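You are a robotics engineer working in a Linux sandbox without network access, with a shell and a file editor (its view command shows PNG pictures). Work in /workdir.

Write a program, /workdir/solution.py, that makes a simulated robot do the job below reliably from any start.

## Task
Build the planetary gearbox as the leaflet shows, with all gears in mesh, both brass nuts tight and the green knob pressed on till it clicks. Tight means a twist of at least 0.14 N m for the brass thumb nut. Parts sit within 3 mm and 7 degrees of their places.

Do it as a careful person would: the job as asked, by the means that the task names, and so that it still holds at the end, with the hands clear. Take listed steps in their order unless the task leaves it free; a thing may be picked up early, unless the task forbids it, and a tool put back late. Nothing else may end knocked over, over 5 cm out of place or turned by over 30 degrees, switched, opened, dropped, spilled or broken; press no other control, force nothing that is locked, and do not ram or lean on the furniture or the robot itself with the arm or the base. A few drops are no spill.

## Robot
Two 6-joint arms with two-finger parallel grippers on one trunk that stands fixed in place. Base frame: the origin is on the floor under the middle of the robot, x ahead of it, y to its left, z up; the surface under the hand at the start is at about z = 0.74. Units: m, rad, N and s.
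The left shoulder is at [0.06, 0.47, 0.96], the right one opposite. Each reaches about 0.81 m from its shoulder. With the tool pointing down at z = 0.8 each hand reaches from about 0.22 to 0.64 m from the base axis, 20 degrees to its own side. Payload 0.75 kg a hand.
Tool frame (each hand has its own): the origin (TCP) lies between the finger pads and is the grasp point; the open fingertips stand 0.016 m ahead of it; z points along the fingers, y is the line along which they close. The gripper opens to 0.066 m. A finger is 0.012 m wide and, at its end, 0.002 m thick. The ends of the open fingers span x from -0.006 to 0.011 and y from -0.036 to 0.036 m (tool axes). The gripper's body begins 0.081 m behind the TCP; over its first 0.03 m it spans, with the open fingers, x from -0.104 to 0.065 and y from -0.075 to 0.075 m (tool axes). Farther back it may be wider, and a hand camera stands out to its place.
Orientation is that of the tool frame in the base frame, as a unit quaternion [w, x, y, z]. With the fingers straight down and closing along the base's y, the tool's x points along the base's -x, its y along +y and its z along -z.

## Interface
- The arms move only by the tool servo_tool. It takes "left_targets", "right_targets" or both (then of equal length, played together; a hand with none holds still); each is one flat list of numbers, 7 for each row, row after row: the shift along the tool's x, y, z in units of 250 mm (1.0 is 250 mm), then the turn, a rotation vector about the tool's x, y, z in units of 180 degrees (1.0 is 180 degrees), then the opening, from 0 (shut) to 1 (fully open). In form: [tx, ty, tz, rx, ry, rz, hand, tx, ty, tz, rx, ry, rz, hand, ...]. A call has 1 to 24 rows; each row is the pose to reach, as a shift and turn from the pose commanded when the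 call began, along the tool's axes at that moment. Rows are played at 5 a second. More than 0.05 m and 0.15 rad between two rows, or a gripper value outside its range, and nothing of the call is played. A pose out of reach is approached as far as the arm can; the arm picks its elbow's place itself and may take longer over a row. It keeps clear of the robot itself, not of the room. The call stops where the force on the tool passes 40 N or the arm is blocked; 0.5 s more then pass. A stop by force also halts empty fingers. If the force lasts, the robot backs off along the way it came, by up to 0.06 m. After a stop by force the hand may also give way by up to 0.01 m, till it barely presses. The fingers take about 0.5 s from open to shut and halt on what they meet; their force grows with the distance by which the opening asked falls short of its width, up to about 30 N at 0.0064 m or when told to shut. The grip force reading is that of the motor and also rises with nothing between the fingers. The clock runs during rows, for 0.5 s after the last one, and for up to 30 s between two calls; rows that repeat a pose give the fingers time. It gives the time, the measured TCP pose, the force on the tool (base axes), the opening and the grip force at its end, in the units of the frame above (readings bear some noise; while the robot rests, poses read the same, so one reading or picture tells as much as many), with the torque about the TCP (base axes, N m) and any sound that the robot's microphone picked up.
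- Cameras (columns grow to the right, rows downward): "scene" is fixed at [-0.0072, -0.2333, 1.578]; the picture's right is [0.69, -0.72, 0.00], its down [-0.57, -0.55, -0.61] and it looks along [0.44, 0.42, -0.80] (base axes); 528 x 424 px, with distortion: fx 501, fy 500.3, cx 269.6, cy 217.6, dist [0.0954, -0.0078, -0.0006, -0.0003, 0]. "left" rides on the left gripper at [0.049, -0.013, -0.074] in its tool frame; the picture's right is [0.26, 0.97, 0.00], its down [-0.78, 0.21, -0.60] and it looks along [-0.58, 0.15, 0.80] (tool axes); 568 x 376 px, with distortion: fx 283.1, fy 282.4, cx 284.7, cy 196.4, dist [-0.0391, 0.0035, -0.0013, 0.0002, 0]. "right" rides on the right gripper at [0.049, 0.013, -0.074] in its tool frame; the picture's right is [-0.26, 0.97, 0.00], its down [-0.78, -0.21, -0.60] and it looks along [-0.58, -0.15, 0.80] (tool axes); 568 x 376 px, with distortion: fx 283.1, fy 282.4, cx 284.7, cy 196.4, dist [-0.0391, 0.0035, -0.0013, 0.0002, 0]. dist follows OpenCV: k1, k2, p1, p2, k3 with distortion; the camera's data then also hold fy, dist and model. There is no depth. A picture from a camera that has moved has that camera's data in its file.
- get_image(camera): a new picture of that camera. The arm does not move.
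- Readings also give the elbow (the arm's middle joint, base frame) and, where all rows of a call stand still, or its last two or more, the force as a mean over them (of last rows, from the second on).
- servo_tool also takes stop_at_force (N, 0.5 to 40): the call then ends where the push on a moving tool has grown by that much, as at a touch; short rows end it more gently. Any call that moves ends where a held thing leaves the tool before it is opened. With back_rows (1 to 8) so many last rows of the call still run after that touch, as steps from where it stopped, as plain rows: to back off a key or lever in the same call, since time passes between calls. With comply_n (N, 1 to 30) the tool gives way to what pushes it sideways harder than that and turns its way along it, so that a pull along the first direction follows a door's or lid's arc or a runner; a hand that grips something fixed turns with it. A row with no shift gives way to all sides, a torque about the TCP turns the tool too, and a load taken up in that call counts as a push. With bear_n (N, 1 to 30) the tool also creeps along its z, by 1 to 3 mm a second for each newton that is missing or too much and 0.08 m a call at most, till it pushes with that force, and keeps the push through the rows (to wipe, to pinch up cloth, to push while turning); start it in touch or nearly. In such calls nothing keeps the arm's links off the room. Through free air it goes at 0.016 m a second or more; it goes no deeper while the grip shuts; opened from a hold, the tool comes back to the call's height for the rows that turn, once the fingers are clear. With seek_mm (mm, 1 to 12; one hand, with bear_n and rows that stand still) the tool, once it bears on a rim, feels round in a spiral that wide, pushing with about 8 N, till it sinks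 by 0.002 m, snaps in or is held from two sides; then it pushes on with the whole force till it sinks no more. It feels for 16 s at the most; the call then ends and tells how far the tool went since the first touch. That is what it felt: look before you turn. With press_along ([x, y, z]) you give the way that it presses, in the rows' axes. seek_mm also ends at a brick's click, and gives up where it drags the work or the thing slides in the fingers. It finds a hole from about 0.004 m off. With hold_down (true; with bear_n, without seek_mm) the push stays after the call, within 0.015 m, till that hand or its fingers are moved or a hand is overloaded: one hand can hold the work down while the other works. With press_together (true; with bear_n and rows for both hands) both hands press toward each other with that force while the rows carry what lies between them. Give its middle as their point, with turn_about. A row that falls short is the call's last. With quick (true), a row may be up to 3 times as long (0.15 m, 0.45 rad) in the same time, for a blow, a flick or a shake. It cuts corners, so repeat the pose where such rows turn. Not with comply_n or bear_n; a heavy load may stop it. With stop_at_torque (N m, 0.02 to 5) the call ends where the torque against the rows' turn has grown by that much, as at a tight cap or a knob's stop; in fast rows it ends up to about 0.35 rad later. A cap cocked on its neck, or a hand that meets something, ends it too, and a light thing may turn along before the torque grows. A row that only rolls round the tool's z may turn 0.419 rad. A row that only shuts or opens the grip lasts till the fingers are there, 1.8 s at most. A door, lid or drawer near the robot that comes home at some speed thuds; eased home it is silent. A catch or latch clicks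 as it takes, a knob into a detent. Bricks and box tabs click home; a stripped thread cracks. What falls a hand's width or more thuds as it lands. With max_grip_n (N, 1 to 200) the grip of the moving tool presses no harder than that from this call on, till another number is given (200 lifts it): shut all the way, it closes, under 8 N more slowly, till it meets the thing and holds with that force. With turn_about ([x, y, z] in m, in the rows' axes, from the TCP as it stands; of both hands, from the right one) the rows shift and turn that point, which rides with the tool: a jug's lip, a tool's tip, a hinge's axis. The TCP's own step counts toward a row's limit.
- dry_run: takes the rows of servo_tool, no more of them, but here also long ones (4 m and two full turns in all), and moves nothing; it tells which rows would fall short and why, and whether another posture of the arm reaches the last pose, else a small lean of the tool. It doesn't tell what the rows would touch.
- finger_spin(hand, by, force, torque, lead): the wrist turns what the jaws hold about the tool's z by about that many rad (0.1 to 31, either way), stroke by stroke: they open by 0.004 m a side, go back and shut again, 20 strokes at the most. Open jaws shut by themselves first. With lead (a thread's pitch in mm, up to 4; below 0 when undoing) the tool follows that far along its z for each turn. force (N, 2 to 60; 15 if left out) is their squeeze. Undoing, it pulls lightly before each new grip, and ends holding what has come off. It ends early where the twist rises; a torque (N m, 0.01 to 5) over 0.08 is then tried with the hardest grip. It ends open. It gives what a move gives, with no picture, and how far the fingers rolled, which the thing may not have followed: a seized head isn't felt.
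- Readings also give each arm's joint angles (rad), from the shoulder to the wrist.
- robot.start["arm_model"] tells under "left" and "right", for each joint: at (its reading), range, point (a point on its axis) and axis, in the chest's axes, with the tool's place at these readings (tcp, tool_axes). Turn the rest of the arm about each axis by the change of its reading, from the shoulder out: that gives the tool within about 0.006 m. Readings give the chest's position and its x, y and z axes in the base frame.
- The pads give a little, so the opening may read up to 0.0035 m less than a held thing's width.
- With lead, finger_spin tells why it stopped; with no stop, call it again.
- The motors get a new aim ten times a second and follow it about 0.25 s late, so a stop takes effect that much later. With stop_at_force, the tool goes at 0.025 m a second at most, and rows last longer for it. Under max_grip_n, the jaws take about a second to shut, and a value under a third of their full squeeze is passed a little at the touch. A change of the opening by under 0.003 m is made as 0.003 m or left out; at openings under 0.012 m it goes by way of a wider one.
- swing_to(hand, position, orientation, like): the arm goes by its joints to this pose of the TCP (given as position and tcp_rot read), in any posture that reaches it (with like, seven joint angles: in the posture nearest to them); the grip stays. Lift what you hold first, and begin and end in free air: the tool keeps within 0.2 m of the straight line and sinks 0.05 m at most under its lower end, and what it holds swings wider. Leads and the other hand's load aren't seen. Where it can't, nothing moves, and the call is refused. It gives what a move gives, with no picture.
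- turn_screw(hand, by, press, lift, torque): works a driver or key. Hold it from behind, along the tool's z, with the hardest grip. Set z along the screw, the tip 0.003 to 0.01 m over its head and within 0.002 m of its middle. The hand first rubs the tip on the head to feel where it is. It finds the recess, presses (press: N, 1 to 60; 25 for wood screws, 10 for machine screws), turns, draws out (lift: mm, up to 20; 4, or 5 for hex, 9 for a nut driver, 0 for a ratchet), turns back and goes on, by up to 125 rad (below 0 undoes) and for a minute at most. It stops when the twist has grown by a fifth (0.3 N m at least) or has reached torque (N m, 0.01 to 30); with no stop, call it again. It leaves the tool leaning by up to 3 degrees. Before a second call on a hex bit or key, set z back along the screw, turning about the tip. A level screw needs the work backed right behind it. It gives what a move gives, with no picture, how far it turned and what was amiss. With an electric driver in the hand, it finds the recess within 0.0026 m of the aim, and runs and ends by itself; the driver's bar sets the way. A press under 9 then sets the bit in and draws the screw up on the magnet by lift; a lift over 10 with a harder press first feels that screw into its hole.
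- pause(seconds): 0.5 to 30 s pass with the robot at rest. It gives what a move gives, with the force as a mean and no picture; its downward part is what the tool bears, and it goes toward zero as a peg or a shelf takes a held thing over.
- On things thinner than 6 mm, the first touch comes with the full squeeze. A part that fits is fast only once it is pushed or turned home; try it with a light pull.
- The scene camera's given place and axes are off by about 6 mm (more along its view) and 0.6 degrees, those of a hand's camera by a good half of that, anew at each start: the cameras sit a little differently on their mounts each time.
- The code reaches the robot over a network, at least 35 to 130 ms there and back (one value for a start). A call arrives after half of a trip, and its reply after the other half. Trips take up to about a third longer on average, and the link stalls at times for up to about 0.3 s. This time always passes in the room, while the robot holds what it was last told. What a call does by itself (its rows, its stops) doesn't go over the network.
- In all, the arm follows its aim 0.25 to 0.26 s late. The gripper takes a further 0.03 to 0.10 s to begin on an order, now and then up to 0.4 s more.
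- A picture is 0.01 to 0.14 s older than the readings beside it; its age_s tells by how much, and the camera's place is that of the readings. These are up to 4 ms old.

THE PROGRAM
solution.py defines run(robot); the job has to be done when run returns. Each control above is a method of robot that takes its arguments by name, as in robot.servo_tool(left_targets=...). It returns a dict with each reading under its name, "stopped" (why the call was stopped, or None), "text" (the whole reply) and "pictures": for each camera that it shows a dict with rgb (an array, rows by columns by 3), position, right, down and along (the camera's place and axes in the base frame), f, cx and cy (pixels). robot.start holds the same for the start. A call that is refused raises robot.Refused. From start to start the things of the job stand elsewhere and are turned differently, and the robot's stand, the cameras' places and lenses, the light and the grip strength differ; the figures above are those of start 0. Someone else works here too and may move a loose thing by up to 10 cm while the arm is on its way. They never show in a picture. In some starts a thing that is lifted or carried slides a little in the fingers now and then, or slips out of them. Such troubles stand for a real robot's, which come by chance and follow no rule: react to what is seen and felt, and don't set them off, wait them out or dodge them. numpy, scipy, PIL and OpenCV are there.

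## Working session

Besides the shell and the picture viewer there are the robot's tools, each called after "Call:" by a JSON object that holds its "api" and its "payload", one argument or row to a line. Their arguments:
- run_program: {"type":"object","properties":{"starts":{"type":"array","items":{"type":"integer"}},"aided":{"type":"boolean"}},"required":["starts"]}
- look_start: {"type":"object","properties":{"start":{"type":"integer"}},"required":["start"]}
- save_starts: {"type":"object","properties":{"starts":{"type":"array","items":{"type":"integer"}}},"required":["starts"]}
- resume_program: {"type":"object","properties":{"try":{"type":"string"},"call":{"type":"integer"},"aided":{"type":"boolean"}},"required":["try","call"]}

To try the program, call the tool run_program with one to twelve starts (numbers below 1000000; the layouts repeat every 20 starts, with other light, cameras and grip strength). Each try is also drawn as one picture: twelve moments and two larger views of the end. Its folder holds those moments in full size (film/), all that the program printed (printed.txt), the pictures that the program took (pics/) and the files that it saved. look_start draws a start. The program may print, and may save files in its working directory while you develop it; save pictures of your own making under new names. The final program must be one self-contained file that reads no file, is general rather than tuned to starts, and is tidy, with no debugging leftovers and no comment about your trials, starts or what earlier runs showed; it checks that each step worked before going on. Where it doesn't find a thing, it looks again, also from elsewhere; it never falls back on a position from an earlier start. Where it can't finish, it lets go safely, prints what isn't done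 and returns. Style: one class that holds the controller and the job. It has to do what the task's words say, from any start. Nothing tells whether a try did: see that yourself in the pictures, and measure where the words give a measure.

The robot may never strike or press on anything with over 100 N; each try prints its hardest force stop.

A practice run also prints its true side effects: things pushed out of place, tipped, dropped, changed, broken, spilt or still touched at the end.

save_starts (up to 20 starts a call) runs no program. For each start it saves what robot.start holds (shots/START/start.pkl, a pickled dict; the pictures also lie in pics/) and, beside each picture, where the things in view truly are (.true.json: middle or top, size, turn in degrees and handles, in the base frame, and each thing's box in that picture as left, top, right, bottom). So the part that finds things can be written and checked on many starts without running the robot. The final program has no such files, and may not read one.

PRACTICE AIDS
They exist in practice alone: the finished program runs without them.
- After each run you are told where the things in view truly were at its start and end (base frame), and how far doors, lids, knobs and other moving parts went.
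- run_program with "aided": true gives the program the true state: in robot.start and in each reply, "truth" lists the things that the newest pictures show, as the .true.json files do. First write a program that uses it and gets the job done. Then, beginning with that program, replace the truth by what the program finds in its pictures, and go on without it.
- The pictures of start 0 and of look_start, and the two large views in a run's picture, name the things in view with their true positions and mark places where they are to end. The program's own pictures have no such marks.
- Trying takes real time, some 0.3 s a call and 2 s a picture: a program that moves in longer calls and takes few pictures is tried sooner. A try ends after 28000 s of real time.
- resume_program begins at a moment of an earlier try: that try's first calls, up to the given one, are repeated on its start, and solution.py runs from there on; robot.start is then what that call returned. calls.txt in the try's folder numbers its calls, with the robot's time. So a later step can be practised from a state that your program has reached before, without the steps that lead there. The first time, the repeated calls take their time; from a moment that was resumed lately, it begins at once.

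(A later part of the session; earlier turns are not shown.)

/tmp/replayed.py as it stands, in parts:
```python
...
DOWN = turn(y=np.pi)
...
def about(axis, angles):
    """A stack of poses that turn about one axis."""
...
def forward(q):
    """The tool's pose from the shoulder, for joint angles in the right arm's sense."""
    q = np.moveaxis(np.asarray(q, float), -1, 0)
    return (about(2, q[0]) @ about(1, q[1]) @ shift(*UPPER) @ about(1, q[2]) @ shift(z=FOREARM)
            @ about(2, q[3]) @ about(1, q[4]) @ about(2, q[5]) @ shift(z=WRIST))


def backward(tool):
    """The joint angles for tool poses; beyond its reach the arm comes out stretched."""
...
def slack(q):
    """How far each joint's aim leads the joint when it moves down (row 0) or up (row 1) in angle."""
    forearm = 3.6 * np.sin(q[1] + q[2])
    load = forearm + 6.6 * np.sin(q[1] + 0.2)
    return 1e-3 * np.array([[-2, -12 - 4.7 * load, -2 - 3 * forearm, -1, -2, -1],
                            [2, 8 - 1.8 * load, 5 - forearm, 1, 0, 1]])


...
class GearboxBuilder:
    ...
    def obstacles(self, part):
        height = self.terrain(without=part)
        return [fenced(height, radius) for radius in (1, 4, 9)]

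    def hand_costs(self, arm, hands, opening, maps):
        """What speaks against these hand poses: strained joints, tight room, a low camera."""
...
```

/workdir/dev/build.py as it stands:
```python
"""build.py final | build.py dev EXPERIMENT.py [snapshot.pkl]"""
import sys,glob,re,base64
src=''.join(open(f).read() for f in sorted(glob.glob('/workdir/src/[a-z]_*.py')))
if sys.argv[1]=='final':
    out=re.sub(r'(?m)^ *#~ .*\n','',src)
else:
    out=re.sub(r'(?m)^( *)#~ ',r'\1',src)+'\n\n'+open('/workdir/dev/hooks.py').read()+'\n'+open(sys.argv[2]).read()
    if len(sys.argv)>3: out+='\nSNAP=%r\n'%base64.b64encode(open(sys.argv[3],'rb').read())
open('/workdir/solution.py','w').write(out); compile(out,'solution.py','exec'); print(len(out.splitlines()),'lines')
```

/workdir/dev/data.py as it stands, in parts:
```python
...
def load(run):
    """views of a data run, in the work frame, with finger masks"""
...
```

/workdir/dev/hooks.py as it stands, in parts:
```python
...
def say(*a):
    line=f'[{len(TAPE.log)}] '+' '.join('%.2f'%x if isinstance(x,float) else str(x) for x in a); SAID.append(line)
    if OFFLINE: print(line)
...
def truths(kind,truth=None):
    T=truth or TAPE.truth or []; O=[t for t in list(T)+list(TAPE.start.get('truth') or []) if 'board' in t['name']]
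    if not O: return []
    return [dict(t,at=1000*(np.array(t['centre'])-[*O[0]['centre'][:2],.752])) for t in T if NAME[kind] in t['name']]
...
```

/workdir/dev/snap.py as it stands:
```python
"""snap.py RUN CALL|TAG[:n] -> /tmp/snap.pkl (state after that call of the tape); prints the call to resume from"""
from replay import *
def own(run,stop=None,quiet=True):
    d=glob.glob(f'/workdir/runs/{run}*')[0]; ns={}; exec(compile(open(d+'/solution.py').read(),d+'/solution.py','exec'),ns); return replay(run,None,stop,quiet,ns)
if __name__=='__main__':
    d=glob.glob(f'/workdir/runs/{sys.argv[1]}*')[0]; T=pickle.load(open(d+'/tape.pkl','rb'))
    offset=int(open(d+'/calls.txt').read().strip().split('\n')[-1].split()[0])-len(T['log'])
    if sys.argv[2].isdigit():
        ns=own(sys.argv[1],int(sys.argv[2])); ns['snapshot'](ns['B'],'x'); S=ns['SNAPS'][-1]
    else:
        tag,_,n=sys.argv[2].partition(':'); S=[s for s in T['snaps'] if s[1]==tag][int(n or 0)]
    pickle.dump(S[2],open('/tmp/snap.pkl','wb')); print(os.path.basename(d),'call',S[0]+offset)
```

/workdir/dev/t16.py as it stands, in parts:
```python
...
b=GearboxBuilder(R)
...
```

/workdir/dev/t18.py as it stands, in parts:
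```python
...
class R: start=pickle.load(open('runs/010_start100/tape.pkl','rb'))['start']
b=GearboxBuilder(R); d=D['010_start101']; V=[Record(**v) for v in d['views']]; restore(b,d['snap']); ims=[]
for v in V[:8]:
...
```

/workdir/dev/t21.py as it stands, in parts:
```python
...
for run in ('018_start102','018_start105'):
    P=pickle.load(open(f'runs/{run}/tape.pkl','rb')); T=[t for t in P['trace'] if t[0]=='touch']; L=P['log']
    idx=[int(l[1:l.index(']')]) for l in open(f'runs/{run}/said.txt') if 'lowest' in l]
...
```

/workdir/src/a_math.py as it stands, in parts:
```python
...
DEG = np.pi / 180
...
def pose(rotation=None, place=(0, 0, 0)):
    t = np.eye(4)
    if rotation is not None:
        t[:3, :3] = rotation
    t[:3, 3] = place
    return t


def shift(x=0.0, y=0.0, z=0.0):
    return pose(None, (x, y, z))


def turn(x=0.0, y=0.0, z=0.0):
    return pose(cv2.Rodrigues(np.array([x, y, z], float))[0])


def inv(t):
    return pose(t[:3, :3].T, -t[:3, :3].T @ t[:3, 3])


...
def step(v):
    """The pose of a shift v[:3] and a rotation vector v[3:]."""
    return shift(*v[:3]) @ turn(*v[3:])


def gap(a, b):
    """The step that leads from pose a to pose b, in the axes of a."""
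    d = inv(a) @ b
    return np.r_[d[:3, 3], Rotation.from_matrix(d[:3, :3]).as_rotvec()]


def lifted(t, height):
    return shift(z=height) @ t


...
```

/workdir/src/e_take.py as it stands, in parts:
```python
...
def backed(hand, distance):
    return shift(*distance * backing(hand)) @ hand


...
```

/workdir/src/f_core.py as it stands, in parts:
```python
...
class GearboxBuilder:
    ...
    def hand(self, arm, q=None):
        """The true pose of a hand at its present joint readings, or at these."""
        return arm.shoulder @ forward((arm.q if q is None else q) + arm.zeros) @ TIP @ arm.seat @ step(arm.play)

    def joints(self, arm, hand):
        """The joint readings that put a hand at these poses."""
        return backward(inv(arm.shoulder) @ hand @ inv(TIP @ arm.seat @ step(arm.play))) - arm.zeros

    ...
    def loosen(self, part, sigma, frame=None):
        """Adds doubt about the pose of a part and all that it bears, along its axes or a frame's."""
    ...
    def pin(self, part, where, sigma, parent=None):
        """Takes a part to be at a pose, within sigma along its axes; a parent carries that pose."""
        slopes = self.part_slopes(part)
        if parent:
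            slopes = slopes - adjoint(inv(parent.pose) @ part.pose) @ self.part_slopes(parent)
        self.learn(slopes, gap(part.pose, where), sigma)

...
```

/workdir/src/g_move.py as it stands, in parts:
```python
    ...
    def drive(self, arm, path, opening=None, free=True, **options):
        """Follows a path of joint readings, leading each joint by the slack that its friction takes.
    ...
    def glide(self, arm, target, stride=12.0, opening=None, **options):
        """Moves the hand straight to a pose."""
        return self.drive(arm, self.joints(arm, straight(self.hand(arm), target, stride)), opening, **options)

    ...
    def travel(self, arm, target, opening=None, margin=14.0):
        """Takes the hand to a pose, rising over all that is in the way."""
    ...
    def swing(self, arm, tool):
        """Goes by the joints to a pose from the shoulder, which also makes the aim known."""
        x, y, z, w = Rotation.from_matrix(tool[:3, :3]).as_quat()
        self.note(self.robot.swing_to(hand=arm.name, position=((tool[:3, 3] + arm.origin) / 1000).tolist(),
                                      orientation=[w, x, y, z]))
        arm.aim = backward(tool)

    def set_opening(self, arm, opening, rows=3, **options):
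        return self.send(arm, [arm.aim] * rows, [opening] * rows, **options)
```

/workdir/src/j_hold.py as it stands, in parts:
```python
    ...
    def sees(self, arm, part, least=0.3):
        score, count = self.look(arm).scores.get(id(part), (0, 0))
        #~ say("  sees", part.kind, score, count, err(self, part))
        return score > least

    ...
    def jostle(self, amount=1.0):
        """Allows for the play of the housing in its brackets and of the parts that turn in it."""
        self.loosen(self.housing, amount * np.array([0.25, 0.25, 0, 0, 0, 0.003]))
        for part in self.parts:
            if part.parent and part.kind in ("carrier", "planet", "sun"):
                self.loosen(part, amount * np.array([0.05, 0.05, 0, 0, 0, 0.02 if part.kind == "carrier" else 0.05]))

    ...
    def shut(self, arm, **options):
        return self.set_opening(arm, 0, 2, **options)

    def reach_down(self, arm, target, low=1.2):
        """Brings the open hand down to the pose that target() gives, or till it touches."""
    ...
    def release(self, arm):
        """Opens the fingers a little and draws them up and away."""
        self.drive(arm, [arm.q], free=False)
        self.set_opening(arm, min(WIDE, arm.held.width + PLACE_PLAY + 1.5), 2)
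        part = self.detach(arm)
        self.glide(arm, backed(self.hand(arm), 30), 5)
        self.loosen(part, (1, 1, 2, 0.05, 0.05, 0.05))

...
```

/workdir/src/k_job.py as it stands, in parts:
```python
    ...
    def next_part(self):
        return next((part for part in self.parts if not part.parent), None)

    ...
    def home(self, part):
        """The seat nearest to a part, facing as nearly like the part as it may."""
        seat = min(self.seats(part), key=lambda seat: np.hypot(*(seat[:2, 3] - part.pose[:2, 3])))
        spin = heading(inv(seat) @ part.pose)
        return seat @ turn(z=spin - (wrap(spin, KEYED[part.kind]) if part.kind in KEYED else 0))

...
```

View /workdir/start0/pics/000_scene.png

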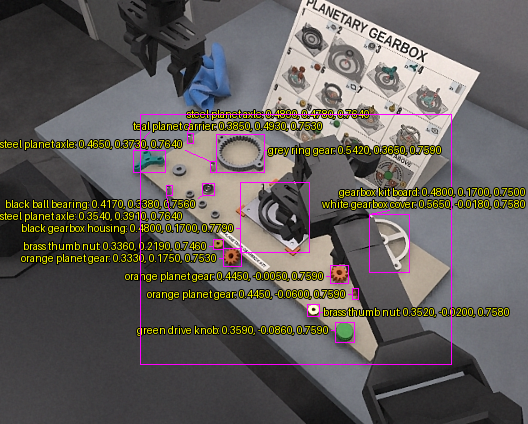

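```bash
cd /workdir; grep housing summ.txt | awk '{print NR-1,$4,$5}' | tr '\n' ';'; echo
cat > src/j_nuts.py <<'EOF'

    # ------------------------------------------------------------ screwing and pressing

    def easy_run(self, arm, hands, maps):
        """The longest unbroken run of these hand poses that an arm can follow with ease."""
        costs = self.hand_costs(arm, hands, 30, maps)
        smooth = np.r_[True, np.abs(np.diff(self.joints(arm, hands), axis=0)).max(1) < 0.3]
        ends = np.flatnonzero(np.r_[True, ~((costs < 2.4) & smooth), True])
        k = np.diff(ends).argmax()
        return hands[ends[k]:ends[k + 1] - 1]

    def stroke_round(self, nut, leans=np.arange(-45, 46, 5)):
        """The arm with the longest clockwise stroke round a nut, and its hand poses about the origin."""
        centre, maps, strokes = shift(*self.home(nut)[:3, 3]), self.obstacles(nut), []
        for arm in self.arms:
            for lean in leans * DEG:
                hands = (shift(z=6.5 + 4 * abs(np.sin(lean))) @ about(2, -np.arange(0, 660, 6) * DEG)
                         @ DOWN @ turn(y=lean) @ shift(z=2))
                run = inv(centre) @ self.easy_run(arm, centre @ hands, maps)[:46]
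                strokes.append((len(run) - 6 * abs(lean), arm, run))
        return max(strokes, key=lambda stroke: stroke[0])[1:]
EOF
cat > dev/e_nut.py <<'EOF'
def nut(b,p):
    t=min(truths('nut'),key=lambda t:np.linalg.norm(t['at']-p.pose[:3,3])); return f"true {t['at'].round(0)} yaw {t['yaw']} tilt {t['tilt']} est {gap(b.home(p),p.pose)[:3].round(1)}"
def experiment(b):
    p=b.next_part(); arm=p.arm; say('hand',lean(b.hand(arm)),arm.q)
    b.release(arm); b.sees(arm,p); say('released',nut(b,p))
    b.pin(p,b.home(p),(.15,.15,9,.005,.005,9),b.housing); p.parent=b.housing
    arm,S=b.stroke_round(p,*LEANS); say('stroke',arm.name,len(S)*6-6,lean(S[0]))
    def at(): return shift(*p.pose[:3,3])@S
    b.travel(arm,backed(at()[0],25),30); b.sees(arm,p); stalls=0; total=0
    for k in range(N):
        off=b.hand(arm)[:3,3]-at()[0][:3,3]
        if np.hypot(*off[:2])>1.8 or not -1.5<off[2]<2.2: b.reach_down(arm,lambda:at()[0])
        b.shut(arm); o=arm.opening; t0=arm.twist; h0=b.hand(arm)
        st=b.drive(arm,b.joints(arm,at()[1:]),free=False,stop_at_torque=0.17); t1=arm.twist; h1=b.hand(arm); f=arm.force; o1=arm.opening
        i=np.argmin([np.linalg.norm(gap(h,h1)[3:]) for h in at()]); total+=6*i
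        b.set_opening(arm,30,2)
        b.drive(arm,b.joints(arm,at()[i::-1]))
        p.pose=lifted(p.pose,-i/60); b.loosen(p,(0,0,.3,0,0,0)); b.jostle(); b.sees(arm,p)
        say('spun',6*i,total,(st or '')[:90],o,o1,'tw',t0,t1,'F',f,off.round(1),(h0-at()[0])[:3,3].round(1),(h1-at()[i])[:3,3].round(1),nut(b,p))
        stalls=stalls+1 if st and i<8 else 0
        if stalls>=3: break
    b.glide(arm,backed(b.hand(arm),30))
N=40;LEANS=[]
EOF
python dev/snap.py 025_start105 "in nut"; python dev/build.py dev dev/e_nut.py /tmp/snap.pkl
```

```text
0 [0.48, 0.17,;1 [0.58, -0.03,;2 [0.43, 0.07,;3 [0.43, 0.07,;4 [0.53, -0.03,;5 [0.53, 0.07,;6 [0.58, 0.12,;7 [0.58, 0.07,;8 [0.53, 0.07,;9 [0.43, 0.02,;10 [0.48, 0.02,;11 [0.53, 0.12,;12 [0.48, -0.03,;13 [0.43, 0.12,;14 [0.53, 0.17,;15 [0.53, 0.12,;16 [0.43, 0.07,;17 [0.48, 0.12,;18 [0.43, 0.07,;19 [0.43, 0.17,;
025_start105 call 694
2012 lines
```

Call:
{"api": "resume_program", "payload": {
  "try": "025_start105",
  "call": 694,
  "aided": true
}}

```text
start 105: the program ran to its end; ended at 2360 s after 484 calls; force stops 15, the hardest at 42 N; side effects: none; picture: runs/029_start105/film.png
truly, at the start (base frame, m): black ball bearing middle [0.55, 0.358, 0.756], turned -19.0 degrees; teal planet carrier middle [0.473, 0.386, 0.76], turned 11.0 degrees; steel planet axle middle [0.529, 0.312, 0.764], turned -135.0 degrees; orange planet gear middle [0.468, 0.193, 0.759], turned 90.0 degrees; steel planet axle middle [0.48, 0.244, 0.764], turned 34.0 degrees; orange planet gear middle [0.495, -0.105, 0.759], turned -90.0 degrees; steel planet axle middle [0.395, 0.139, 0.752], turned -123.0 degrees; orange planet gear middle [0.495, -0.16, 0.759], turned -90.0 degrees; grey ring gear middle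 [0.632, 0.265, 0.759], turned 177.0 degrees; yellow sun gear middle [0.412, -0.235, 0.775], turned 13.0 degrees; white gearbox cover middle [0.617, -0.134, 0.758], turned 151.0 degrees; brass thumb nut middle [0.361, 0.033, 0.746], turned -164.0 degrees; brass thumb nut middle [0.432, -0.115, 0.758], turned -90.0 degrees; green drive knob middle [0.423, -0.172, 0.759], turned 173.0 degrees; black gearbox housing middle [0.53, 0.07, 0.779], turned -90.0 degrees; gearbox kit board middle [0.53, 0.07, 0.75], turned -90.0 degrees
truly, at the end (base frame, m): black ball bearing middle [0.519, 0.208, 0.765], turned -93.0 degrees; teal planet carrier middle [0.512, 0.206, 0.77], turned 108.0 degrees; steel planet axle middle [0.525, 0.238, 0.782], turned -52.0 degrees; orange planet gear middle [0.541, 0.188, 0.787], turned -153.0 degrees; steel planet axle middle [0.541, 0.188, 0.784], turned -12.0 degrees; orange planet gear middle [0.49, 0.199, 0.785], turned -121.0 degrees; steel planet axle middle [0.49, 0.199, 0.782], turned 51.0 degrees; orange planet gear middle [0.524, 0.238, 0.785], turned 88.0 degrees; grey ring gear middle [0.518, 0.208, 0.786], turned -23.0 degrees; yellow sun gear middle [0.518, 0.209, 0.795], turned 54.0 degrees; white gearbox cover middle [0.518, 0.209, 0.799], turned -23.0 degrees; brass thumb nut middle [0.575, 0.184, 0.81], turned 50.0 degrees; brass thumb nut middle [0.433, -0.116, 0.758], turned -90.0 degrees; green drive knob middle [0.424, -0.173, 0.759], turned 174.0 degrees; black gearbox housing middle [0.519, 0.208, 0.781], turned 157.0 degrees; gearbox kit board middle [0.531, 0.069, 0.75], turned -90.0 degrees
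calls 484 cpu 23
```

```bash
cd /workdir; grep -v "reach\|sees" runs/029*/said.txt | tr -s ' ' | sed 's/stopped in row/row/; s/; the commanded pose.*measured one//' | cut -c1-230 | head -40
```

```text
[0] hand 55.00 [-0.94 0.93 1.2 1.13 1.17 1.23]
[4] released true [ 1. 62. 59.] yaw -152.0 tilt 0 est [-0.2 0.4 5.9]
[4] stroke left 270 -0.00
[22] spun 270 270 19.20 19.20 tw 0.02 0.02 F -6.34 [-0.6 0.8 26. ] [ 0.5 -0.3 -1. ] [-0.7 0.4 -1.6] true [ 0. 62. 59.] yaw -61.0 tilt 0 est [0.1 0.3 5.4]
[31] spun 270 540 19.20 19.20 tw -0.01 -0.01 F -0.11 [-0. -0. -0.2] [ 0.1 -0.1 1.3] [-0.2 0.3 0.4] true [ 0. 62. 58.] yaw 31.0 tilt 0 est [0.1 0.3 4.7]
[38] STOP left row 13 (left hand): the force on the tool passed its limit at 40 N (the readings are from after the stop) []
[42] spun 198 738 row 13 (left hand): the force on the tool passed its limit at 40 N (the reading 19.20 19.20 tw 0.01 -0.02 F 0.10 [ 0.6 -0.9 3.4] [ 0.3 -0.3 0.2] [-0.1 0.5 -0.4] true [ 0. 62. 57.] yaw -166.0 tilt 0 est [0.1 0.3 4
[59] spun 270 1008 19.20 19.20 tw 0.03 0.01 F -9.06 [ 3.6 -3.3 18.4] [0.4 0.2 1.3] [-0.6 -0. 1.1] true [ 0. 62. 57.] yaw -75.0 tilt 0 est [0.1 0.3 3.4]
[68] spun 270 1278 19.20 19.20 tw 0.05 0.07 F -1.07 [-0.6 -0.1 1.4] [-0.6 0.3 2.7] [-0.4 -0.3 2.1] true [ 0. 62. 56.] yaw 17.0 tilt 0 est [0.1 0.3 2.6]
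[71] STOP left row 8 (left hand): the force on the tool passed its limit at 40 N (the readings are from after the stop) []
[75] spun 174 1452 row 8 (left hand): the force on the tool passed its limit at 40 N (the readings 19.20 19.60 tw 0.01 -0.02 F -0.10 [-1.5 0.1 -1.3] [-0.6 0.4 0.9] [ 0.7 -0.9 -0.4] true [ 0. 63. 55.] yaw -155.0 tilt 0 est [0.1 0.3
[89] spun 270 1722 19.20 19.20 tw 0.02 -0.04 F -10.29 [ 0.9 -1.4 2.8] [0.1 0.1 0.4] [-0.5 -0.1 0.3] true [ 0. 63. 55.] yaw -64.0 tilt 0 est [0.1 0.3 1. ]
[110] STOP left row 8 (left hand): the force on the tool passed its limit at 40 N (the readings are from after the stop) []
[114] spun 168 1890 row 8 (left hand): the force on the tool passed its limit at 40 N (the readings 19.20 19.20 tw 0.00 -0.10 F 1.70 [ 1. -0.3 3.4] [ 0.1 0.4 -0.9] [ 0.4 -0.6 -1. ] true [-1. 63. 54.] yaw 126.0 tilt 0 est [0.1 0.3 
[123] spun 270 2160 19.20 19.20 tw -0.03 -0.04 F -0.11 [ 0. 0.6 -0.3] [-0. 0.1 1.1] [-0.5 -0.1 0.7] true [-1. 63. 53.] yaw -143.0 tilt 0 est [ 0.1 0.3 -0.3]
[125] STOP left row 24 (left hand): the force on the tool passed its limit at 40 N (the readings are from after the stop) []
[129] spun 138 2298 row 24 (left hand): the force on the tool passed its limit at 40 N (the reading 19.20 0.00 tw 0.01 -0.01 F 1.60 [-0.3 0.1 1.2] [-0.2 0.3 1.8] [14.6 -2.8 3.8] true [-1. 62. 53.] yaw 178.0 tilt 0 est [ 0.1 0.3 -0
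[133] STOP left row 3 (left hand): the torque grew by the amount asked []
[136] spun 12 2310 row 3 (left hand): the torque grew by the amount asked; the commanded pose is n 19.20 19.60 tw -0.01 -0.16 F 2.60 [-4.7 0.7 -0.5] [-0.4 1. 0.2] [-1.5 2.5 0.3] true [-1. 62. 53.] yaw 178.0 tilt 0 est [ 0.1 0.3 -0
[141] STOP left row 18 (left hand): the held thing left the tool []
[144] spun 96 2406 row 18 (left hand): the held thing left the tool; the commanded pose is now the 19.20 0.00 tw 0.03 0.01 F 0.90 [ 5.9 -3.8 4.7] [ 0.7 -0.1 -0.4] [11.8 11.4 2.5] true [-1. 62. 53.] yaw 178.0 tilt 0 est [ 0.1 0.3 -
[150] STOP left row 17 (left hand): the held thing left the tool []
[153] spun 90 2496 row 17 (left hand): the held thing left the tool; the commanded pose is now the 19.20 0.00 tw 0.03 -0.02 F 1.90 [-1.5 0.6 -2.5] [-0.6 0.8 -1.4] [11.4 11.1 2.6] true [-1. 62. 53.] yaw 177.0 tilt 0 est [ 0.1 0.3 -
[155] STOP left row 3 (left hand): the torque grew by the amount asked []
[158] spun 6 2502 row 3 (left hand): the torque grew by the amount asked; the commanded pose is n 19.20 19.20 tw 0.03 -0.19 F 1.90 [ 1.3 -1. -0.8] [ 0.9 -1.1 -0.4] [ 0.2 -0.6 -0.5] true [-1. 62. 53.] yaw 177.0 tilt 0 est [ 0.1 0.3
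[160] STOP left row 4 (left hand): the torque grew by the amount asked []
[163] spun 12 2514 row 4 (left hand): the torque grew by the amount asked; the commanded pose is n 19.20 19.20 tw -0.01 -0.19 F 2.30 [ 1.2 0.4 -0.6] [-0.1 -0.3 0.3] [-0.6 1.1 0.1] true [ 0. 62. 53.] yaw 176.0 tilt 0 est [ 0.1 0.3 
[165] STOP left row 20 (left hand): the held thing left the tool []
[168] spun 108 2622 row 20 (left hand): the held thing left the tool; the commanded pose is now the 19.20 0.00 tw 0.07 -0.02 F 0.40 [ 1.6 -0.7 1.8] [ 1.9 -1.3 2.3] [12.5 9. 5.6] true [-1. 62. 53.] yaw 176.0 tilt 0 est [ 0.1 0.3 -0
[176] STOP left row 5 (left hand): the force on the tool passed its limit at 40 N (the readings are from after the stop) []
[180] spun 150 2772 row 5 (left hand): the force on the tool passed its limit at 40 N (the readings 19.20 0.00 tw 0.00 0.02 F -3.40 [-2.2 -2. -0.9] [ 0.2 0. -0.6] [10.7 -6.6 2.9] true [-1. 62. 53.] yaw 175.0 tilt 0 est [ 0.1 0.3 -
[189] STOP left row 19 (left hand): the held thing left the tool []
[192] spun 102 2874 row 19 (left hand): the held thing left the tool; the commanded pose is now the 19.20 0.00 tw 0.07 -0.03 F 2.00 [ 0.5 2.4 -1.1] [-1.5 0.7 -0.3] [8.6 9.2 5. ] true [ 1. 62. 54.] yaw 173.0 tilt 0 est [ 0.2 0.2 -1
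[193] STOP left row 8 (left hand): the force on the tool passed its limit at 40 N (the readings are from after the stop) []
[205] STOP left row 23 (left hand): the force on the tool passed its limit at 40 N (the readings are from after the stop) []
[209] spun 114 2988 row 23 (left hand): the force on the tool passed its limit at 40 N (the reading 19.20 18.40 tw 0.01 -0.09 F -0.90 [ 3.3 22. -0.3] [2.8 2. 1.9] [ 1.2 -1.6 2.3] true [ 2. 69. 58.] yaw 135.0 tilt 2 est [ 0.2 0.2 -
[215] STOP left row 5 (left hand): the torque grew by the amount asked []
[218] spun 12 3000 row 5 (left hand): the torque grew by the amount asked; the commanded pose is n 19.20 18.40 tw 0.02 -0.11 F 5.50 [ 1.4 -16.7 9.8] [ 0.3 12.3 3.8] [1.7 6.5 2.8] true [-2. 78. 59.] yaw 145.0 tilt 2 est [ 0.2 0.2 -
[239] spun 270 3270 0.00 0.00 tw 0.00 0.00 F -5.20 [3.4 3.9 2.6] [ 2.7 -2.7 3.6] [2.9 1.3 5.3] true [-20. 90. 59.] yaw 171.0 tilt 2 est [ 0.2 0.2 -2.5]
[253] spun 270 3540 0.00 0.00 tw 0.04 0.00 F -6.93 [ 0.1 -0.8 3.3] [ 0.5 -2.3 0.8] [ 2.8 4.2 -2.1] true [-38. 93. 59.] yaw -170.0 tilt 2 est [ 0.2 0.2 -3.3]
```

View /workdir/runs/029_start105/film.png

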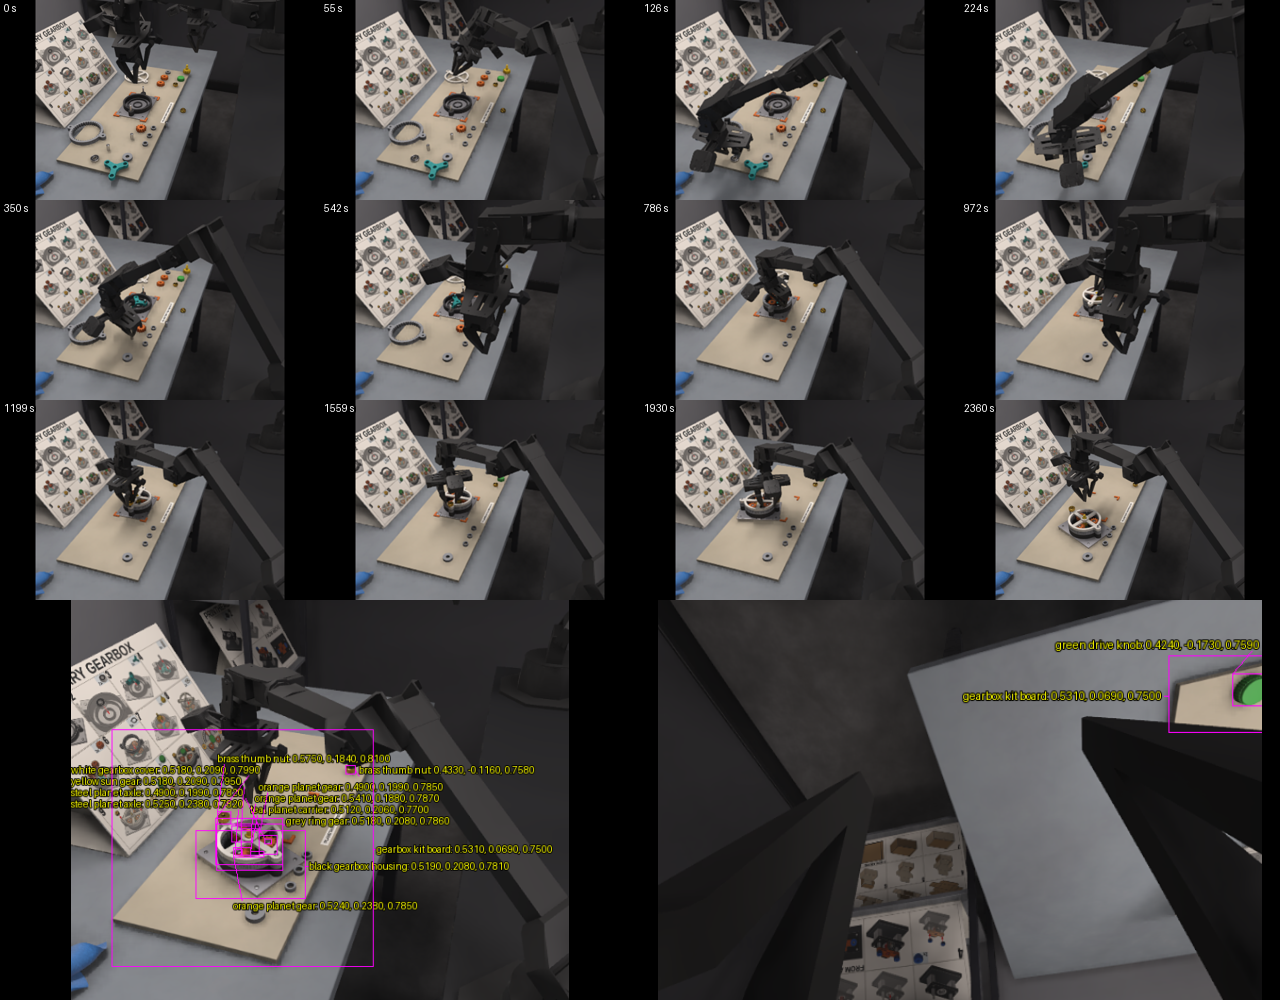

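```bash
cd /workdir; cat > dev/t23.py <<'EOF'
import pickle,sys,glob,numpy as np
np.set_printoptions(precision=2,suppress=True,linewidth=200)
T=pickle.load(open(glob.glob(f'runs/{sys.argv[1]}*')[0]+'/tape.pkl','rb'))
for n in range(int(sys.argv[2]),int(sys.argv[3])):
    name,k,r=T['log'][n]
    if name!='servo_tool': continue
    s='left' if 'left_targets' in k else 'right'; rows=np.reshape(k[s+'_targets'],(-1,7))
    print(n+1,len(rows),'t',r['time_s'],'F',r[s+'_contact_force'],'T',r[s+'_wrist_torque'],'g',r[s+'_grasp_force'],(1000*np.array(r[s+'_position'])).round(1),(r['stopped'] or '')[:30])
    if len(sys.argv)>4 and n+1 in map(int,sys.argv[4:]): print((rows[:,:6]*[250,250,250,180,180,180]).round(1))
EOF
python dev/t23.py 029 22 42 38;python dev/t23.py 029 122 136; python - <<'EOF'
import pickle
T=pickle.load(open('/workdir/runs/029_start105/tape.pkl','rb')); print(T['log'][37][2]['text'])
EOF
```

```text
23 2 t 1180.7 F [15.7, -9.9, -0.4] T [-0.09, 0.04, -0.01] g 33.1 [527.3 134.4 824.5] 
24 24 t 1186.2 F [1.7, 0.0, 6.1] T [0.05, 0.38, 0.09] g 32.7 [533.2 130.1 823.9] 
25 24 t 1191.6 F [23.4, -19.0, 0.1] T [0.2, 0.38, 0.08] g 32.9 [526.4 129.  823.6] 
26 3 t 1192.8 F [29.1, -22.1, 0.8] T [0.44, 0.39, -0.01] g 32.9 [526.3 129.1 823.7] 
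27 2 t 1194.0 F [0.8, -0.3, -8.0] T [-0.28, -0.22, 0.0] g 0.1 [526.5 129.8 824. ] 
28 24 t 1199.4 F [14.1, -11.3, 2.3] T [0.16, 0.25, -0.05] g 0.0 [533.2 131.1 821.2] 
29 24 t 1204.8 F [29.1, -20.7, -4.5] T [0.13, 0.25, 0.03] g 0.1 [527.7 133.5 824.1] 
30 4 t 1206.2 F [-0.5, 1.5, -5.2] T [-0.09, 0.0, -0.02] g 0.1 [528.  133.6 826.5] 
32 9 t 1209.2 F [-1.9, 2.8, 1.0] T [-0.08, -0.31, -0.04] g 0.1 [526.5 135.8 824.1] 
33 5 t 1210.8 F [-10.1, 6.8, 0.7] T [-0.1, -0.3, 0.0] g 0.1 [528.2 133.6 826.2] 
34 5 t 1212.4 F [-25.5, 17.8, 0.1] T [-0.25, -0.22, -0.01] g 0.2 [527.6 134.6 826.1] 
35 5 t 1214.0 F [5.1, -3.7, 4.4] T [0.29, 0.21, -0.03] g 0.1 [527.9 134.3 823. ] 
36 2 t 1215.2 F [-11.5, 10.5, 1.6] T [-0.34, -0.14, 0.01] g 33.1 [527.5 134.  823. ] 
37 24 t 1225.0 F [-29.2, 20.5, -2.4] T [-0.12, -0.36, 0.02] g 33.1 [532.5 130.7 822.8] 
38 24 t 1228.1 F [-2.4, 1.8, 0.1] T [0.13, 0.13, -0.02] g 32.9 [530.7 127.9 822.5] stopped in row 13 (left hand):
[[  0.   -0.4  -0.   -0.   -0.    6. ]
 [ -0.1  -0.9  -0.1  -0.   -0.1  12. ]
 [ -0.4  -1.4  -1.1   0.   -0.3  18. ]
 [ -1.   -1.9  -6.3   0.1  -0.8  24. ]
 [ -2.4  -2.5 -16.9   0.3  -1.8  29.9]
 [ -3.3  -3.1 -22.8   0.3  -2.4  35.9]
 [ -3.1  -3.5 -22.8   0.2  -2.5  41.9]
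 [ -2.8  -3.8 -22.8   0.1  -2.6  47.9]
 [ -2.5  -4.1 -22.8  -0.1  -2.6  53.9]
 [ -2.1  -4.4 -22.8  -0.2  -2.7  59.9]
 [ -1.7  -4.7 -22.8  -0.3  -2.7  65.9]
 [ -1.3  -5.  -22.7  -0.3  -2.8  71.9]
 [ -0.8  -5.4 -22.7  -0.4  -2.9  77.9]
 [ -0.3  -5.7 -22.7  -0.5  -2.9  83.9]
 [  0.3  -6.  -22.7  -0.5  -3.   89.9]
 [  0.7  -6.  -22.6  -0.7  -3.   95.9]
 [  1.1  -6.  -22.6  -0.8  -3.1 101.9]
 [  1.4  -5.9 -22.6  -1.   -3.1 107.9]
 [  1.8  -5.6 -22.5  -1.1  -3.2 113.9]
 [  2.   -5.3 -22.5  -1.3  -3.2 119.9]
 [  2.2  -4.9 -22.4  -1.4  -3.2 125.9]
 [  2.4  -4.3 -22.3  -1.6  -3.2 131.8]
 [  2.5  -3.6 -22.3  -1.8  -3.3 137.8]
 [  4.2  -3.2 -13.5  -1.   -2.4 137.9]]
39 2 t 1229.3 F [8.3, -5.4, 0.9] T [0.26, 0.25, -0.04] g 0.0 [530.8 127.9 822.4] 
40 24 t 1234.8 F [21.1, -15.9, -4.0] T [-0.13, -0.11, -0.05] g 0.1 [536.1 131.2 840.9] 
41 17 t 1238.8 F [2.8, -2.4, -6.3] T [-0.17, -0.07, 0.03] g 0.1 [530.3 131.6 840.9] 
124 2 t 1458.2 F [11.7, -7.8, -1.6] T [-0.01, 0.04, 0.01] g 32.7 [526.4 134.9 819.9] 
125 24 t 1467.3 F [10.1, -6.4, 1.6] T [-0.12, -0.3, -0.01] g 24.1 [546.3 128.3 822.1] stopped in row 24 (left hand):
126 2 t 1468.5 F [12.1, -7.5, 0.4] T [-0.1, -0.3, -0.03] g 0.1 [543.5 129.7 821.1] 
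127 24 t 1473.9 F [28.5, -20.5, -3.3] T [0.27, 0.24, -0.06] g 0.0 [522.3 136.1 817. ] 
128 5 t 1475.5 F [15.5, -10.5, -5.2] T [0.01, 0.16, -0.01] g 0.2 [521.1 135.7 817.7] 
130 10 t 1478.5 F [-1.4, 2.2, 4.1] T [0.08, 0.2, 0.01] g 0.0 [523.6 135.1 824.6] 
131 6 t 1480.3 F [-2.6, 1.9, 1.3] T [0.02, 0.18, 0.01] g 0.0 [524.6 134.8 818.4] 
132 2 t 1481.5 F [8.4, -5.0, 4.1] T [0.25, 0.21, -0.01] g 33.3 [525.4 135.8 818.4] 
133 24 t 1482.9 F [13.3, -9.3, 2.6] T [0.26, 0.23, -0.16] g 33.0 [525.5 137.6 818.5] stopped in row 3 (left hand): 
134 2 t 1484.1 F [9.3, -5.9, 0.2] T [0.28, 0.22, -0.01] g 0.0 [525.6 137.6 818.4] 
135 8 t 1486.3 F [19.8, -14.4, -2.9] T [0.11, 0.29, -0.04] g 0.0 [531.  131.5 822.9] 
time_s: 1228.1
left_position: [0.5307, 0.1279, 0.8225]
left_tcp_rot: [-0.008, 0.61, 0.792, 0.026]
left_contact_force: [-2.4, 1.8, 0.1]
left_wrist_torque: [0.13, 0.13, -0.02]
left_width: 0.0192
left_grasp_force: 32.9
left_joint angles: [0.646, 1.028, 0.0, 0.684, -0.052, 1.445, -0.661]
left_elbow: [0.29, 0.2969, 1.064]
right_position: [0.2929, -0.4816, 1.0363]
right_tcp_rot: [0.013, -0.024, 1.0, -0.012]
right_contact_force: [-1.1, -0.7, -0.1]
right_wrist_torque: [-0.01, 0.01, 0.04]
right_width: 0.0656
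right_grasp_force: 0.0
right_joint angles: [-0.031, -0.431, 0.0, 2.073, -0.023, 1.473, -0.079]
right_elbow: [-0.011, -0.4679, 1.2571]
left joints allow a turn about the tool's z of: [2.269, -3.665]
chest position: [0.0, -0.0001, 0.9599]
chest axes: [[1.0, 0.0, 0.0], [0.0, 1.0, 0.0], [0.0, 0.0, 1.0]]
stops so far: 1, the hardest at 40 N
stopped in row 13 (left hand): the force on the tool passed its limit at 40 N (the readings are from after the stop); the commanded pose is now the measured one
```

```bash
cd /workdir; cat dev/core.py dev/replay.py | head -60; cat > dev/t24.py <<'EOF'
from core import *
import pickle,glob
np.set_printoptions(precision=3,suppress=True,linewidth=200)
def torques(q,F,T):
    tool=forward(q); d=(forward(q+1e-5*np.eye(6))-tool)/1e-5
    v=d[:,:3,3]/1000; W=d[:,:3,:3]@tool[:3,:3].T; w=np.c_[W[:,2,1],W[:,0,2],W[:,1,0]]
    return v@F+w@T
for run in ['025_start100','025_start105','023_start100','017_start102','010_start101','010_start103','010_start107']:
    T=pickle.load(open(f'runs/{run}/tape.pkl','rb')); rows=[]; aim={}
    org={'left':np.array([60,470,960]),'right':np.array([60,-470,960])}
    for name,k,r in T['log']:
        if isinstance(r,str): continue
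        if name=='swing_to':
            w,x,y,z=k['orientation']; aim[k['hand']]=pose(Rotation.from_quat([x,y,z,w]).as_matrix(),1000*np.array(k['position'])-org[k['hand']])
        if name!='servo_tool': continue
        s='left' if 'left_targets' in k else 'right'
        if r['stopped']: aim[s]=None
        if aim.get(s) is None: continue
        R=np.reshape(k[s+'_targets'],(-1,7)); aim[s]=aim[s]@step(R[-1,:6]*np.repeat([250,np.pi],3))
        if len(R)<3 or np.abs(R[-1]-R[-3]).max()>1e-9: continue
        w,x,y,z=r[s+'_tcp_rot']; q=backward(pose(Rotation.from_quat([x,y,z,w]).as_matrix(),1000*np.array(r[s+'_position'])-org[s]))
        rows.append(np.r_[q,backward(aim[s])-q,torques(q,np.array(r[s+'_contact_force']),np.array(r[s+'_wrist_torque'])),slack(q).mean(0),s=='left'])
    A=np.array(rows); print(run,len(A))
    for j in range(6):
        X=np.c_[A[:,12+j],np.ones(len(A))]; y=(A[:,6+j]-A[:,18+j])*1e3; c=np.linalg.lstsq(X,y,rcond=None)[0]
        print('  j',j,'mrad/Nm, offs',c,'res',(y-X@c).std().round(1),'tau pct',np.percentile(A[:,12+j],[3,15,50,85,97]))
    if run=='025_start105':
        load=3.6*np.sin(A[:,1]+A[:,2])+6.6*np.sin(A[:,1]+.2)
        for lo in range(2,11,2):
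            m=(load>lo)&(load<lo+2)
            if m.sum()>5: print('  load',lo,m.sum(),np.percentile(A[m,13],[5,95]),np.percentile(A[m,14],[5,95]))
EOF
cd /workdir; PYTHONPATH=dev python dev/t24.py
```

```text
import sys,glob,os,pickle,time
sys.path.insert(0,'/workdir/dev')
for _f in sorted(glob.glob('/workdir/src/[a-e]_*.py')): exec(compile(open(_f).read(),_f,'exec'))
from plot import grid,plot
np.set_printoptions(precision=2,suppress=True,linewidth=170)
def draw(view,sets,z=2,crop=None,flip=True,label=''):
    im=(255*np.clip(view.image[:,:,::-1]/255,0,1)**.7).astype(np.uint8)
    im=cv2.resize(im,None,fx=z,fy=z,interpolation=cv2.INTER_CUBIC)
    for e in sets:
        uv=project(view,carry(inv(view.pose)@e.body.pose,e.points))
        t=edge_misfit(e,1.0)[1] if hasattr(e,'found') else np.ones(len(uv))
        for p,w in zip(uv,t): cv2.circle(im,tuple(np.round(((p+.5)*z-.5)*16).astype(int)),12,(0,255,0) if w>.3 else (0,0,255),-1,cv2.LINE_AA,4)
    if crop is not None:
        x0,y0,x1,y1=[int(max(0,c)*z) for c in crop]; im=im[y0:y1,x0:x1]
    if flip: im=im[::-1,::-1]
    im=np.ascontiguousarray(im); cv2.putText(im,label,(4,14),0,.45,(0,255,255)); return im
def tool_of(L,h):
    q=L[h+'_tcp_rot']; return pose(Rotation.from_quat([q[1],q[2],q[3],q[0]]).as_matrix(),1000*np.array(L[h+'_position']))
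"""offline replay of a taped run with the current sources:  ns=replay(run, experiment file)"""
import sys,glob,re,pickle,os,json
sys.path.insert(0,'/workdir/dev')
import numpy as np,cv2
from plot import grid,plot
class End(BaseException): pass
class Player:
    class Refused(Exception): pass
    def __init__(s,run,stop=None):
        s.dir=glob.glob(f'/workdir/runs/{run}*')[0]; s.T=pickle.load(open(s.dir+'/tape.pkl','rb')); s.n=0; s.stop=stop; s.worst=0
        s.files=sorted(glob.glob(s.dir+'/pics/*.png'),key=lambda f:int(os.path.basename(f).split('_')[0])); s.start=s.T['start']
        first=min(int(os.path.basename(f).split('_')[0]) for f in s.files)
        for c,p in s.start['pictures'].items(): p['rgb']=np.zeros((376,568,3),np.uint8)
        s.pics=s.files[len(s.files)-sum(l[0]=='get_image' for l in s.T['log']):]; s.k=0
    def __getattr__(s,name):
        def call(**k):
            if s.n>=len(s.T['log']) or s.n==s.stop: raise End('end of tape')
            n,k0,r=s.T['log'][s.n]
            if n!=name or (name=='get_image' and k!=k0): raise End(f'diverged at {s.n}: {name} for {n}')
            s.n+=1
            if isinstance(r,str): raise s.Refused(r)
            if name=='get_image':
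                r=dict(r,pictures={k['camera']:dict(r['pictures'][k['camera']],rgb=cv2.imread(s.pics[s.k])[:,:,::-1])}); s.k+=1
            return r
        return call
def code(exp=None):
    src=''.join(open(f).read() for f in sorted(glob.glob('/workdir/src/[a-z]_*.py')))
    out=re.sub(r'(?m)^( *)#~ ',r'\1',src)+'\n\n'+open('/workdir/dev/hooks.py').read()+'\n'+(open('/workdir/dev/'+exp).read() if exp else '')
    open('/tmp/replayed.py','w').write(out); ns={}; exec(compile(out,'/tmp/replayed.py','exec'),ns); return ns
def replay(run,exp,stop=None,quiet=True,ns=None):
    ns=ns or code(exp); P=Player(run,stop); ns['OFFLINE']=True; ns['SNAP']=P.T.get('snap')
    for k in ('VIEWS','TRACE','SAID','SNAPS'): ns[k].clear()
    if quiet: ns['print']=lambda *a:None
    try: ns['run'](P)
    except End as e: print(e)
    ns['P']=P; return nsTraceback (most recent call last):
  File "/workdir/dev/t24.py", line 1, in <module>
    from core import *
  File "/workdir/dev/core.py", line 3, in <module>
    for _f in sorted(glob.glob('/workdir/src/[a-e]_*.py')): exec(compile(open(_f).read(),_f,'exec'))
                                                            ~~~~^^^^^^^^^^^^^^^^^^^^^^^^^^^^^^^^^^^^
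  File "/workdir/src/a_math.py", line 8, in <module>
    import cv2
ModuleNotFoundError: No module named 'cv2'
```

```bash
cd /workdir; echo $PYTHONPATH; python dev/t24.py
```

```text
025_start100 445
  j 0 mrad/Nm, offs [-4.16   0.372] res 3.1 tau pct [-3.186 -0.8   -0.055  0.501  1.136]
  j 1 mrad/Nm, offs [-4.179 17.01 ] res 12.5 tau pct [-7.609 -3.498 -1.163  1.398  3.91 ]
  j 2 mrad/Nm, offs [-0.582 -2.234] res 5.0 tau pct [-6.866 -2.952  0.294  3.719  6.243]
  j 3 mrad/Nm, offs [-11.825   0.671] res 3.6 tau pct [-1.435 -0.326 -0.034  0.183  0.383]
  j 4 mrad/Nm, offs [-1.027  5.837] res 6.1 tau pct [-3.58  -1.362  0.845  2.88   4.424]
  j 5 mrad/Nm, offs [-17.334  -1.022] res 3.4 tau pct [-0.075 -0.039  0.     0.041  0.079]
025_start105 346
  j 0 mrad/Nm, offs [-0.14   0.048] res 1.2 tau pct [-1.976 -0.778 -0.107  0.728  1.932]
  j 1 mrad/Nm, offs [-4.367 14.257] res 13.2 tau pct [-4.085 -2.921 -0.682  1.842  4.552]
  j 2 mrad/Nm, offs [-0.185  1.193] res 5.1 tau pct [-4.803 -2.632  0.386  4.213  6.372]
  j 3 mrad/Nm, offs [-2.003 -0.667] res 3.6 tau pct [-0.424 -0.195  0.005  0.203  0.57 ]
  j 4 mrad/Nm, offs [-0.495  0.468] res 4.2 tau pct [-3.437 -1.26   0.817  3.276  4.993]
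  j 5 mrad/Nm, offs [-12.189   0.899] res 3.5 tau pct [-0.079 -0.044  0.003  0.042  0.075]
  load 6 25 [-2.611  3.573] [-5.026  4.803]
  load 8 315 [-3.781  3.714] [-3.603  6.157]
023_start100 266
  j 0 mrad/Nm, offs [-0.784 -0.105] res 2.0 tau pct [-1.732 -0.867 -0.099  0.787  1.716]
  j 1 mrad/Nm, offs [-5.775  9.977] res 16.8 tau pct [-3.641 -2.077  0.327  1.83   3.754]
  j 2 mrad/Nm, offs [-0.888 -2.421] res 5.5 tau pct [-4.839 -3.768  0.021  4.268  5.714]
  j 3 mrad/Nm, offs [-2.251 -0.16 ] res 3.4 tau pct [-0.388 -0.191  0.003  0.244  0.53 ]
  j 4 mrad/Nm, offs [-0.068  1.835] res 3.9 tau pct [-3.734 -2.767  0.435  2.942  4.465]
  j 5 mrad/Nm, offs [-15.899  -0.883] res 3.5 tau pct [-0.078 -0.036  0.001  0.047  0.079]
017_start102 8
  j 0 mrad/Nm, offs [-1.767 -0.369] res 1.0 tau pct [-2.031 -1.529 -0.625  0.634  0.9  ]
  j 1 mrad/Nm, offs [ 0.111 27.89 ] res 0.9 tau pct [-1.072 -0.59   0.406  1.694  2.012]
  j 2 mrad/Nm, offs [  2.228 -14.386] res 2.5 tau pct [0.031 0.871 2.116 2.897 3.648]
  j 3 mrad/Nm, offs [-8.132  2.277] res 1.3 tau pct [-0.153  0.018  0.096  0.34   0.395]
  j 4 mrad/Nm, offs [-2.558  7.459] res 3.4 tau pct [0.885 1.379 1.771 2.041 3.508]
  j 5 mrad/Nm, offs [24.86   1.491] res 1.0 tau pct [-0.007 -0.003  0.029  0.049  0.057]
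010_start101 25
  j 0 mrad/Nm, offs [-0.025 -0.13 ] res 2.8 tau pct [-2.981 -2.442 -1.606  1.652  2.149]
  j 1 mrad/Nm, offs [14.617 -5.503] res 15.1 tau pct [-0.519 -0.077  0.957  1.864  2.264]
  j 2 mrad/Nm, offs [-1.456  0.583] res 3.8 tau pct [-6.064 -5.226  4.266  5.999  6.497]
  j 3 mrad/Nm, offs [-2.929 -2.666] res 2.4 tau pct [-0.559 -0.434  0.231  0.552  0.81 ]
  j 4 mrad/Nm, offs [-0.55  -0.644] res 5.0 tau pct [-5.139 -3.973  3.621  4.853  5.403]
  j 5 mrad/Nm, offs [-52.946  -0.536] res 3.3 tau pct [-0.076 -0.03   0.032  0.066  0.085]
010_start103 25
  j 0 mrad/Nm, offs [-0.634  1.214] res 2.2 tau pct [-3.061 -2.515 -0.142  1.721  2.245]
  j 1 mrad/Nm, offs [9.391 2.47 ] res 14.5 tau pct [-0.853 -0.099  0.934  2.095  2.485]
  j 2 mrad/Nm, offs [-1.673 -2.3  ] res 4.8 tau pct [-5.42  -4.897  5.047  6.078  6.352]
  j 3 mrad/Nm, offs [-2.91  -0.737] res 2.3 tau pct [-0.646 -0.467 -0.167  0.531  0.832]
  j 4 mrad/Nm, offs [0.351 3.093] res 4.5 tau pct [-4.193 -3.753  2.725  4.65   5.352]
  j 5 mrad/Nm, offs [-58.752   1.081] res 4.1 tau pct [-0.077 -0.04   0.004  0.062  0.088]
010_start107 25
  j 0 mrad/Nm, offs [-0.849 -0.752] res 2.5 tau pct [-2.838 -2.082 -0.984  1.919  3.178]
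  j 1 mrad/Nm, offs [11.17  -5.819] res 11.4 tau pct [-0.416  0.007  1.581  2.663  3.902]
  j 2 mrad/Nm, offs [-1.336  0.879] res 4.3 tau pct [-5.928 -5.327  4.436  6.645  7.447]
  j 3 mrad/Nm, offs [-5.874  2.225] res 3.7 tau pct [-0.625 -0.305 -0.061  0.386  0.628]
  j 4 mrad/Nm, offs [-0.074 -0.531] res 4.5 tau pct [-4.49  -3.516  3.21   5.398  6.11 ]
  j 5 mrad/Nm, offs [-49.447  -0.625] res 4.0 tau pct [-0.101 -0.065  0.006  0.072  0.137]
```

```bash
cd /workdir; cat > dev/t24.py <<'EOF'
from core import *
import pickle,glob
rows=[]
for d in sorted(glob.glob('runs/0[12]*')):
    if not os.path.exists(d+'/tape.pkl'): continue
    T=pickle.load(open(d+'/tape.pkl','rb'))
    org={'left':np.array([60,470,960]),'right':np.array([60,-470,960])}
    for name,k,r in T['log']:
        if isinstance(r,str) or name!='servo_tool': continue
        s='left' if 'left_targets' in k else 'right'
        w,x,y,z=r[s+'_tcp_rot']; t=pose(Rotation.from_quat([x,y,z,w]).as_matrix(),1000*np.array(r[s+'_position'])-org[s]); q=backward(t)
        if r['stopped'] and 'force' in r['stopped'] and not d.startswith('runs/029'): print(d,q,r['stopped'][:80])
        rows.append(np.r_[q,np.linalg.norm(r[s+'_contact_force']),int(d.split('start')[1]),np.hypot(*t[:2,3])])
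A=np.array(rows)
for lo in np.arange(.4,1.6,.1):
    m=(A[:,2]>lo)&(A[:,2]<lo+.1)
    if m.sum()>3: print(round(lo,1),m.sum(),np.percentile(A[m,6],[50,90,98,100]),[ (int(s),round(A[m&(A[:,7]==s),6].max())) for s in np.unique(A[m,7])])
EOF
python dev/t24.py
```

```text
0.4 10 [20.91 32.35 34.82 35.44] [(105, 35)]
0.5 38 [15.65 35.31 38.54 39.22] [(100, 7), (105, 39), (106, 38)]
0.6 118 [15.34 31.6  34.17 35.76] [(100, 34), (105, 36)]
0.7 540 [15.52 31.31 35.93 37.96] [(100, 32), (101, 29), (105, 38), (107, 33), (108, 25), (109, 32)]
0.8 526 [14.38 29.03 34.22 35.88] [(100, 32), (101, 31), (102, 30), (103, 27), (104, 27), (105, 36), (106, 36), (107, 31)]
0.9 501 [12.24 26.79 29.36 32.67] [(100, 33), (103, 27), (104, 26), (105, 32), (106, 27), (107, 26), (108, 27), (109, 12)]
1.0 918 [ 9.56 22.73 27.4  35.42] [(100, 35), (101, 25), (102, 29), (103, 21), (104, 23), (105, 30), (106, 28), (107, 23), (108, 28), (109, 26)]
1.1 359 [13.69 23.45 27.04 31.06] [(100, 30), (101, 26), (102, 31), (103, 23), (104, 28), (105, 28), (107, 25), (108, 19), (109, 22)]
1.2 325 [14.72 22.44 25.85 29.05] [(100, 29), (101, 23), (102, 22), (103, 21), (104, 19), (105, 27), (106, 26), (107, 25), (108, 21), (109, 21)]
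1.3 305 [12.83 21.24 24.98 32.81] [(100, 33), (101, 22), (102, 27), (103, 23), (105, 25), (106, 22), (108, 25), (109, 21)]
1.4 271 [11.48 19.5  22.04 23.57] [(100, 23), (101, 24), (102, 20), (103, 18), (105, 23), (106, 19), (107, 23), (108, 19), (109, 17)]
1.5 267 [ 9.69 16.94 21.04 21.82] [(100, 21), (101, 21), (102, 21), (104, 22), (105, 22), (106, 22), (107, 20), (108, 20), (109, 19)]
1.6 227 [11.9  18.75 20.13 20.94] [(100, 18), (101, 19), (102, 20), (103, 20), (104, 19), (105, 21), (106, 20), (108, 15), (109, 20)]
```

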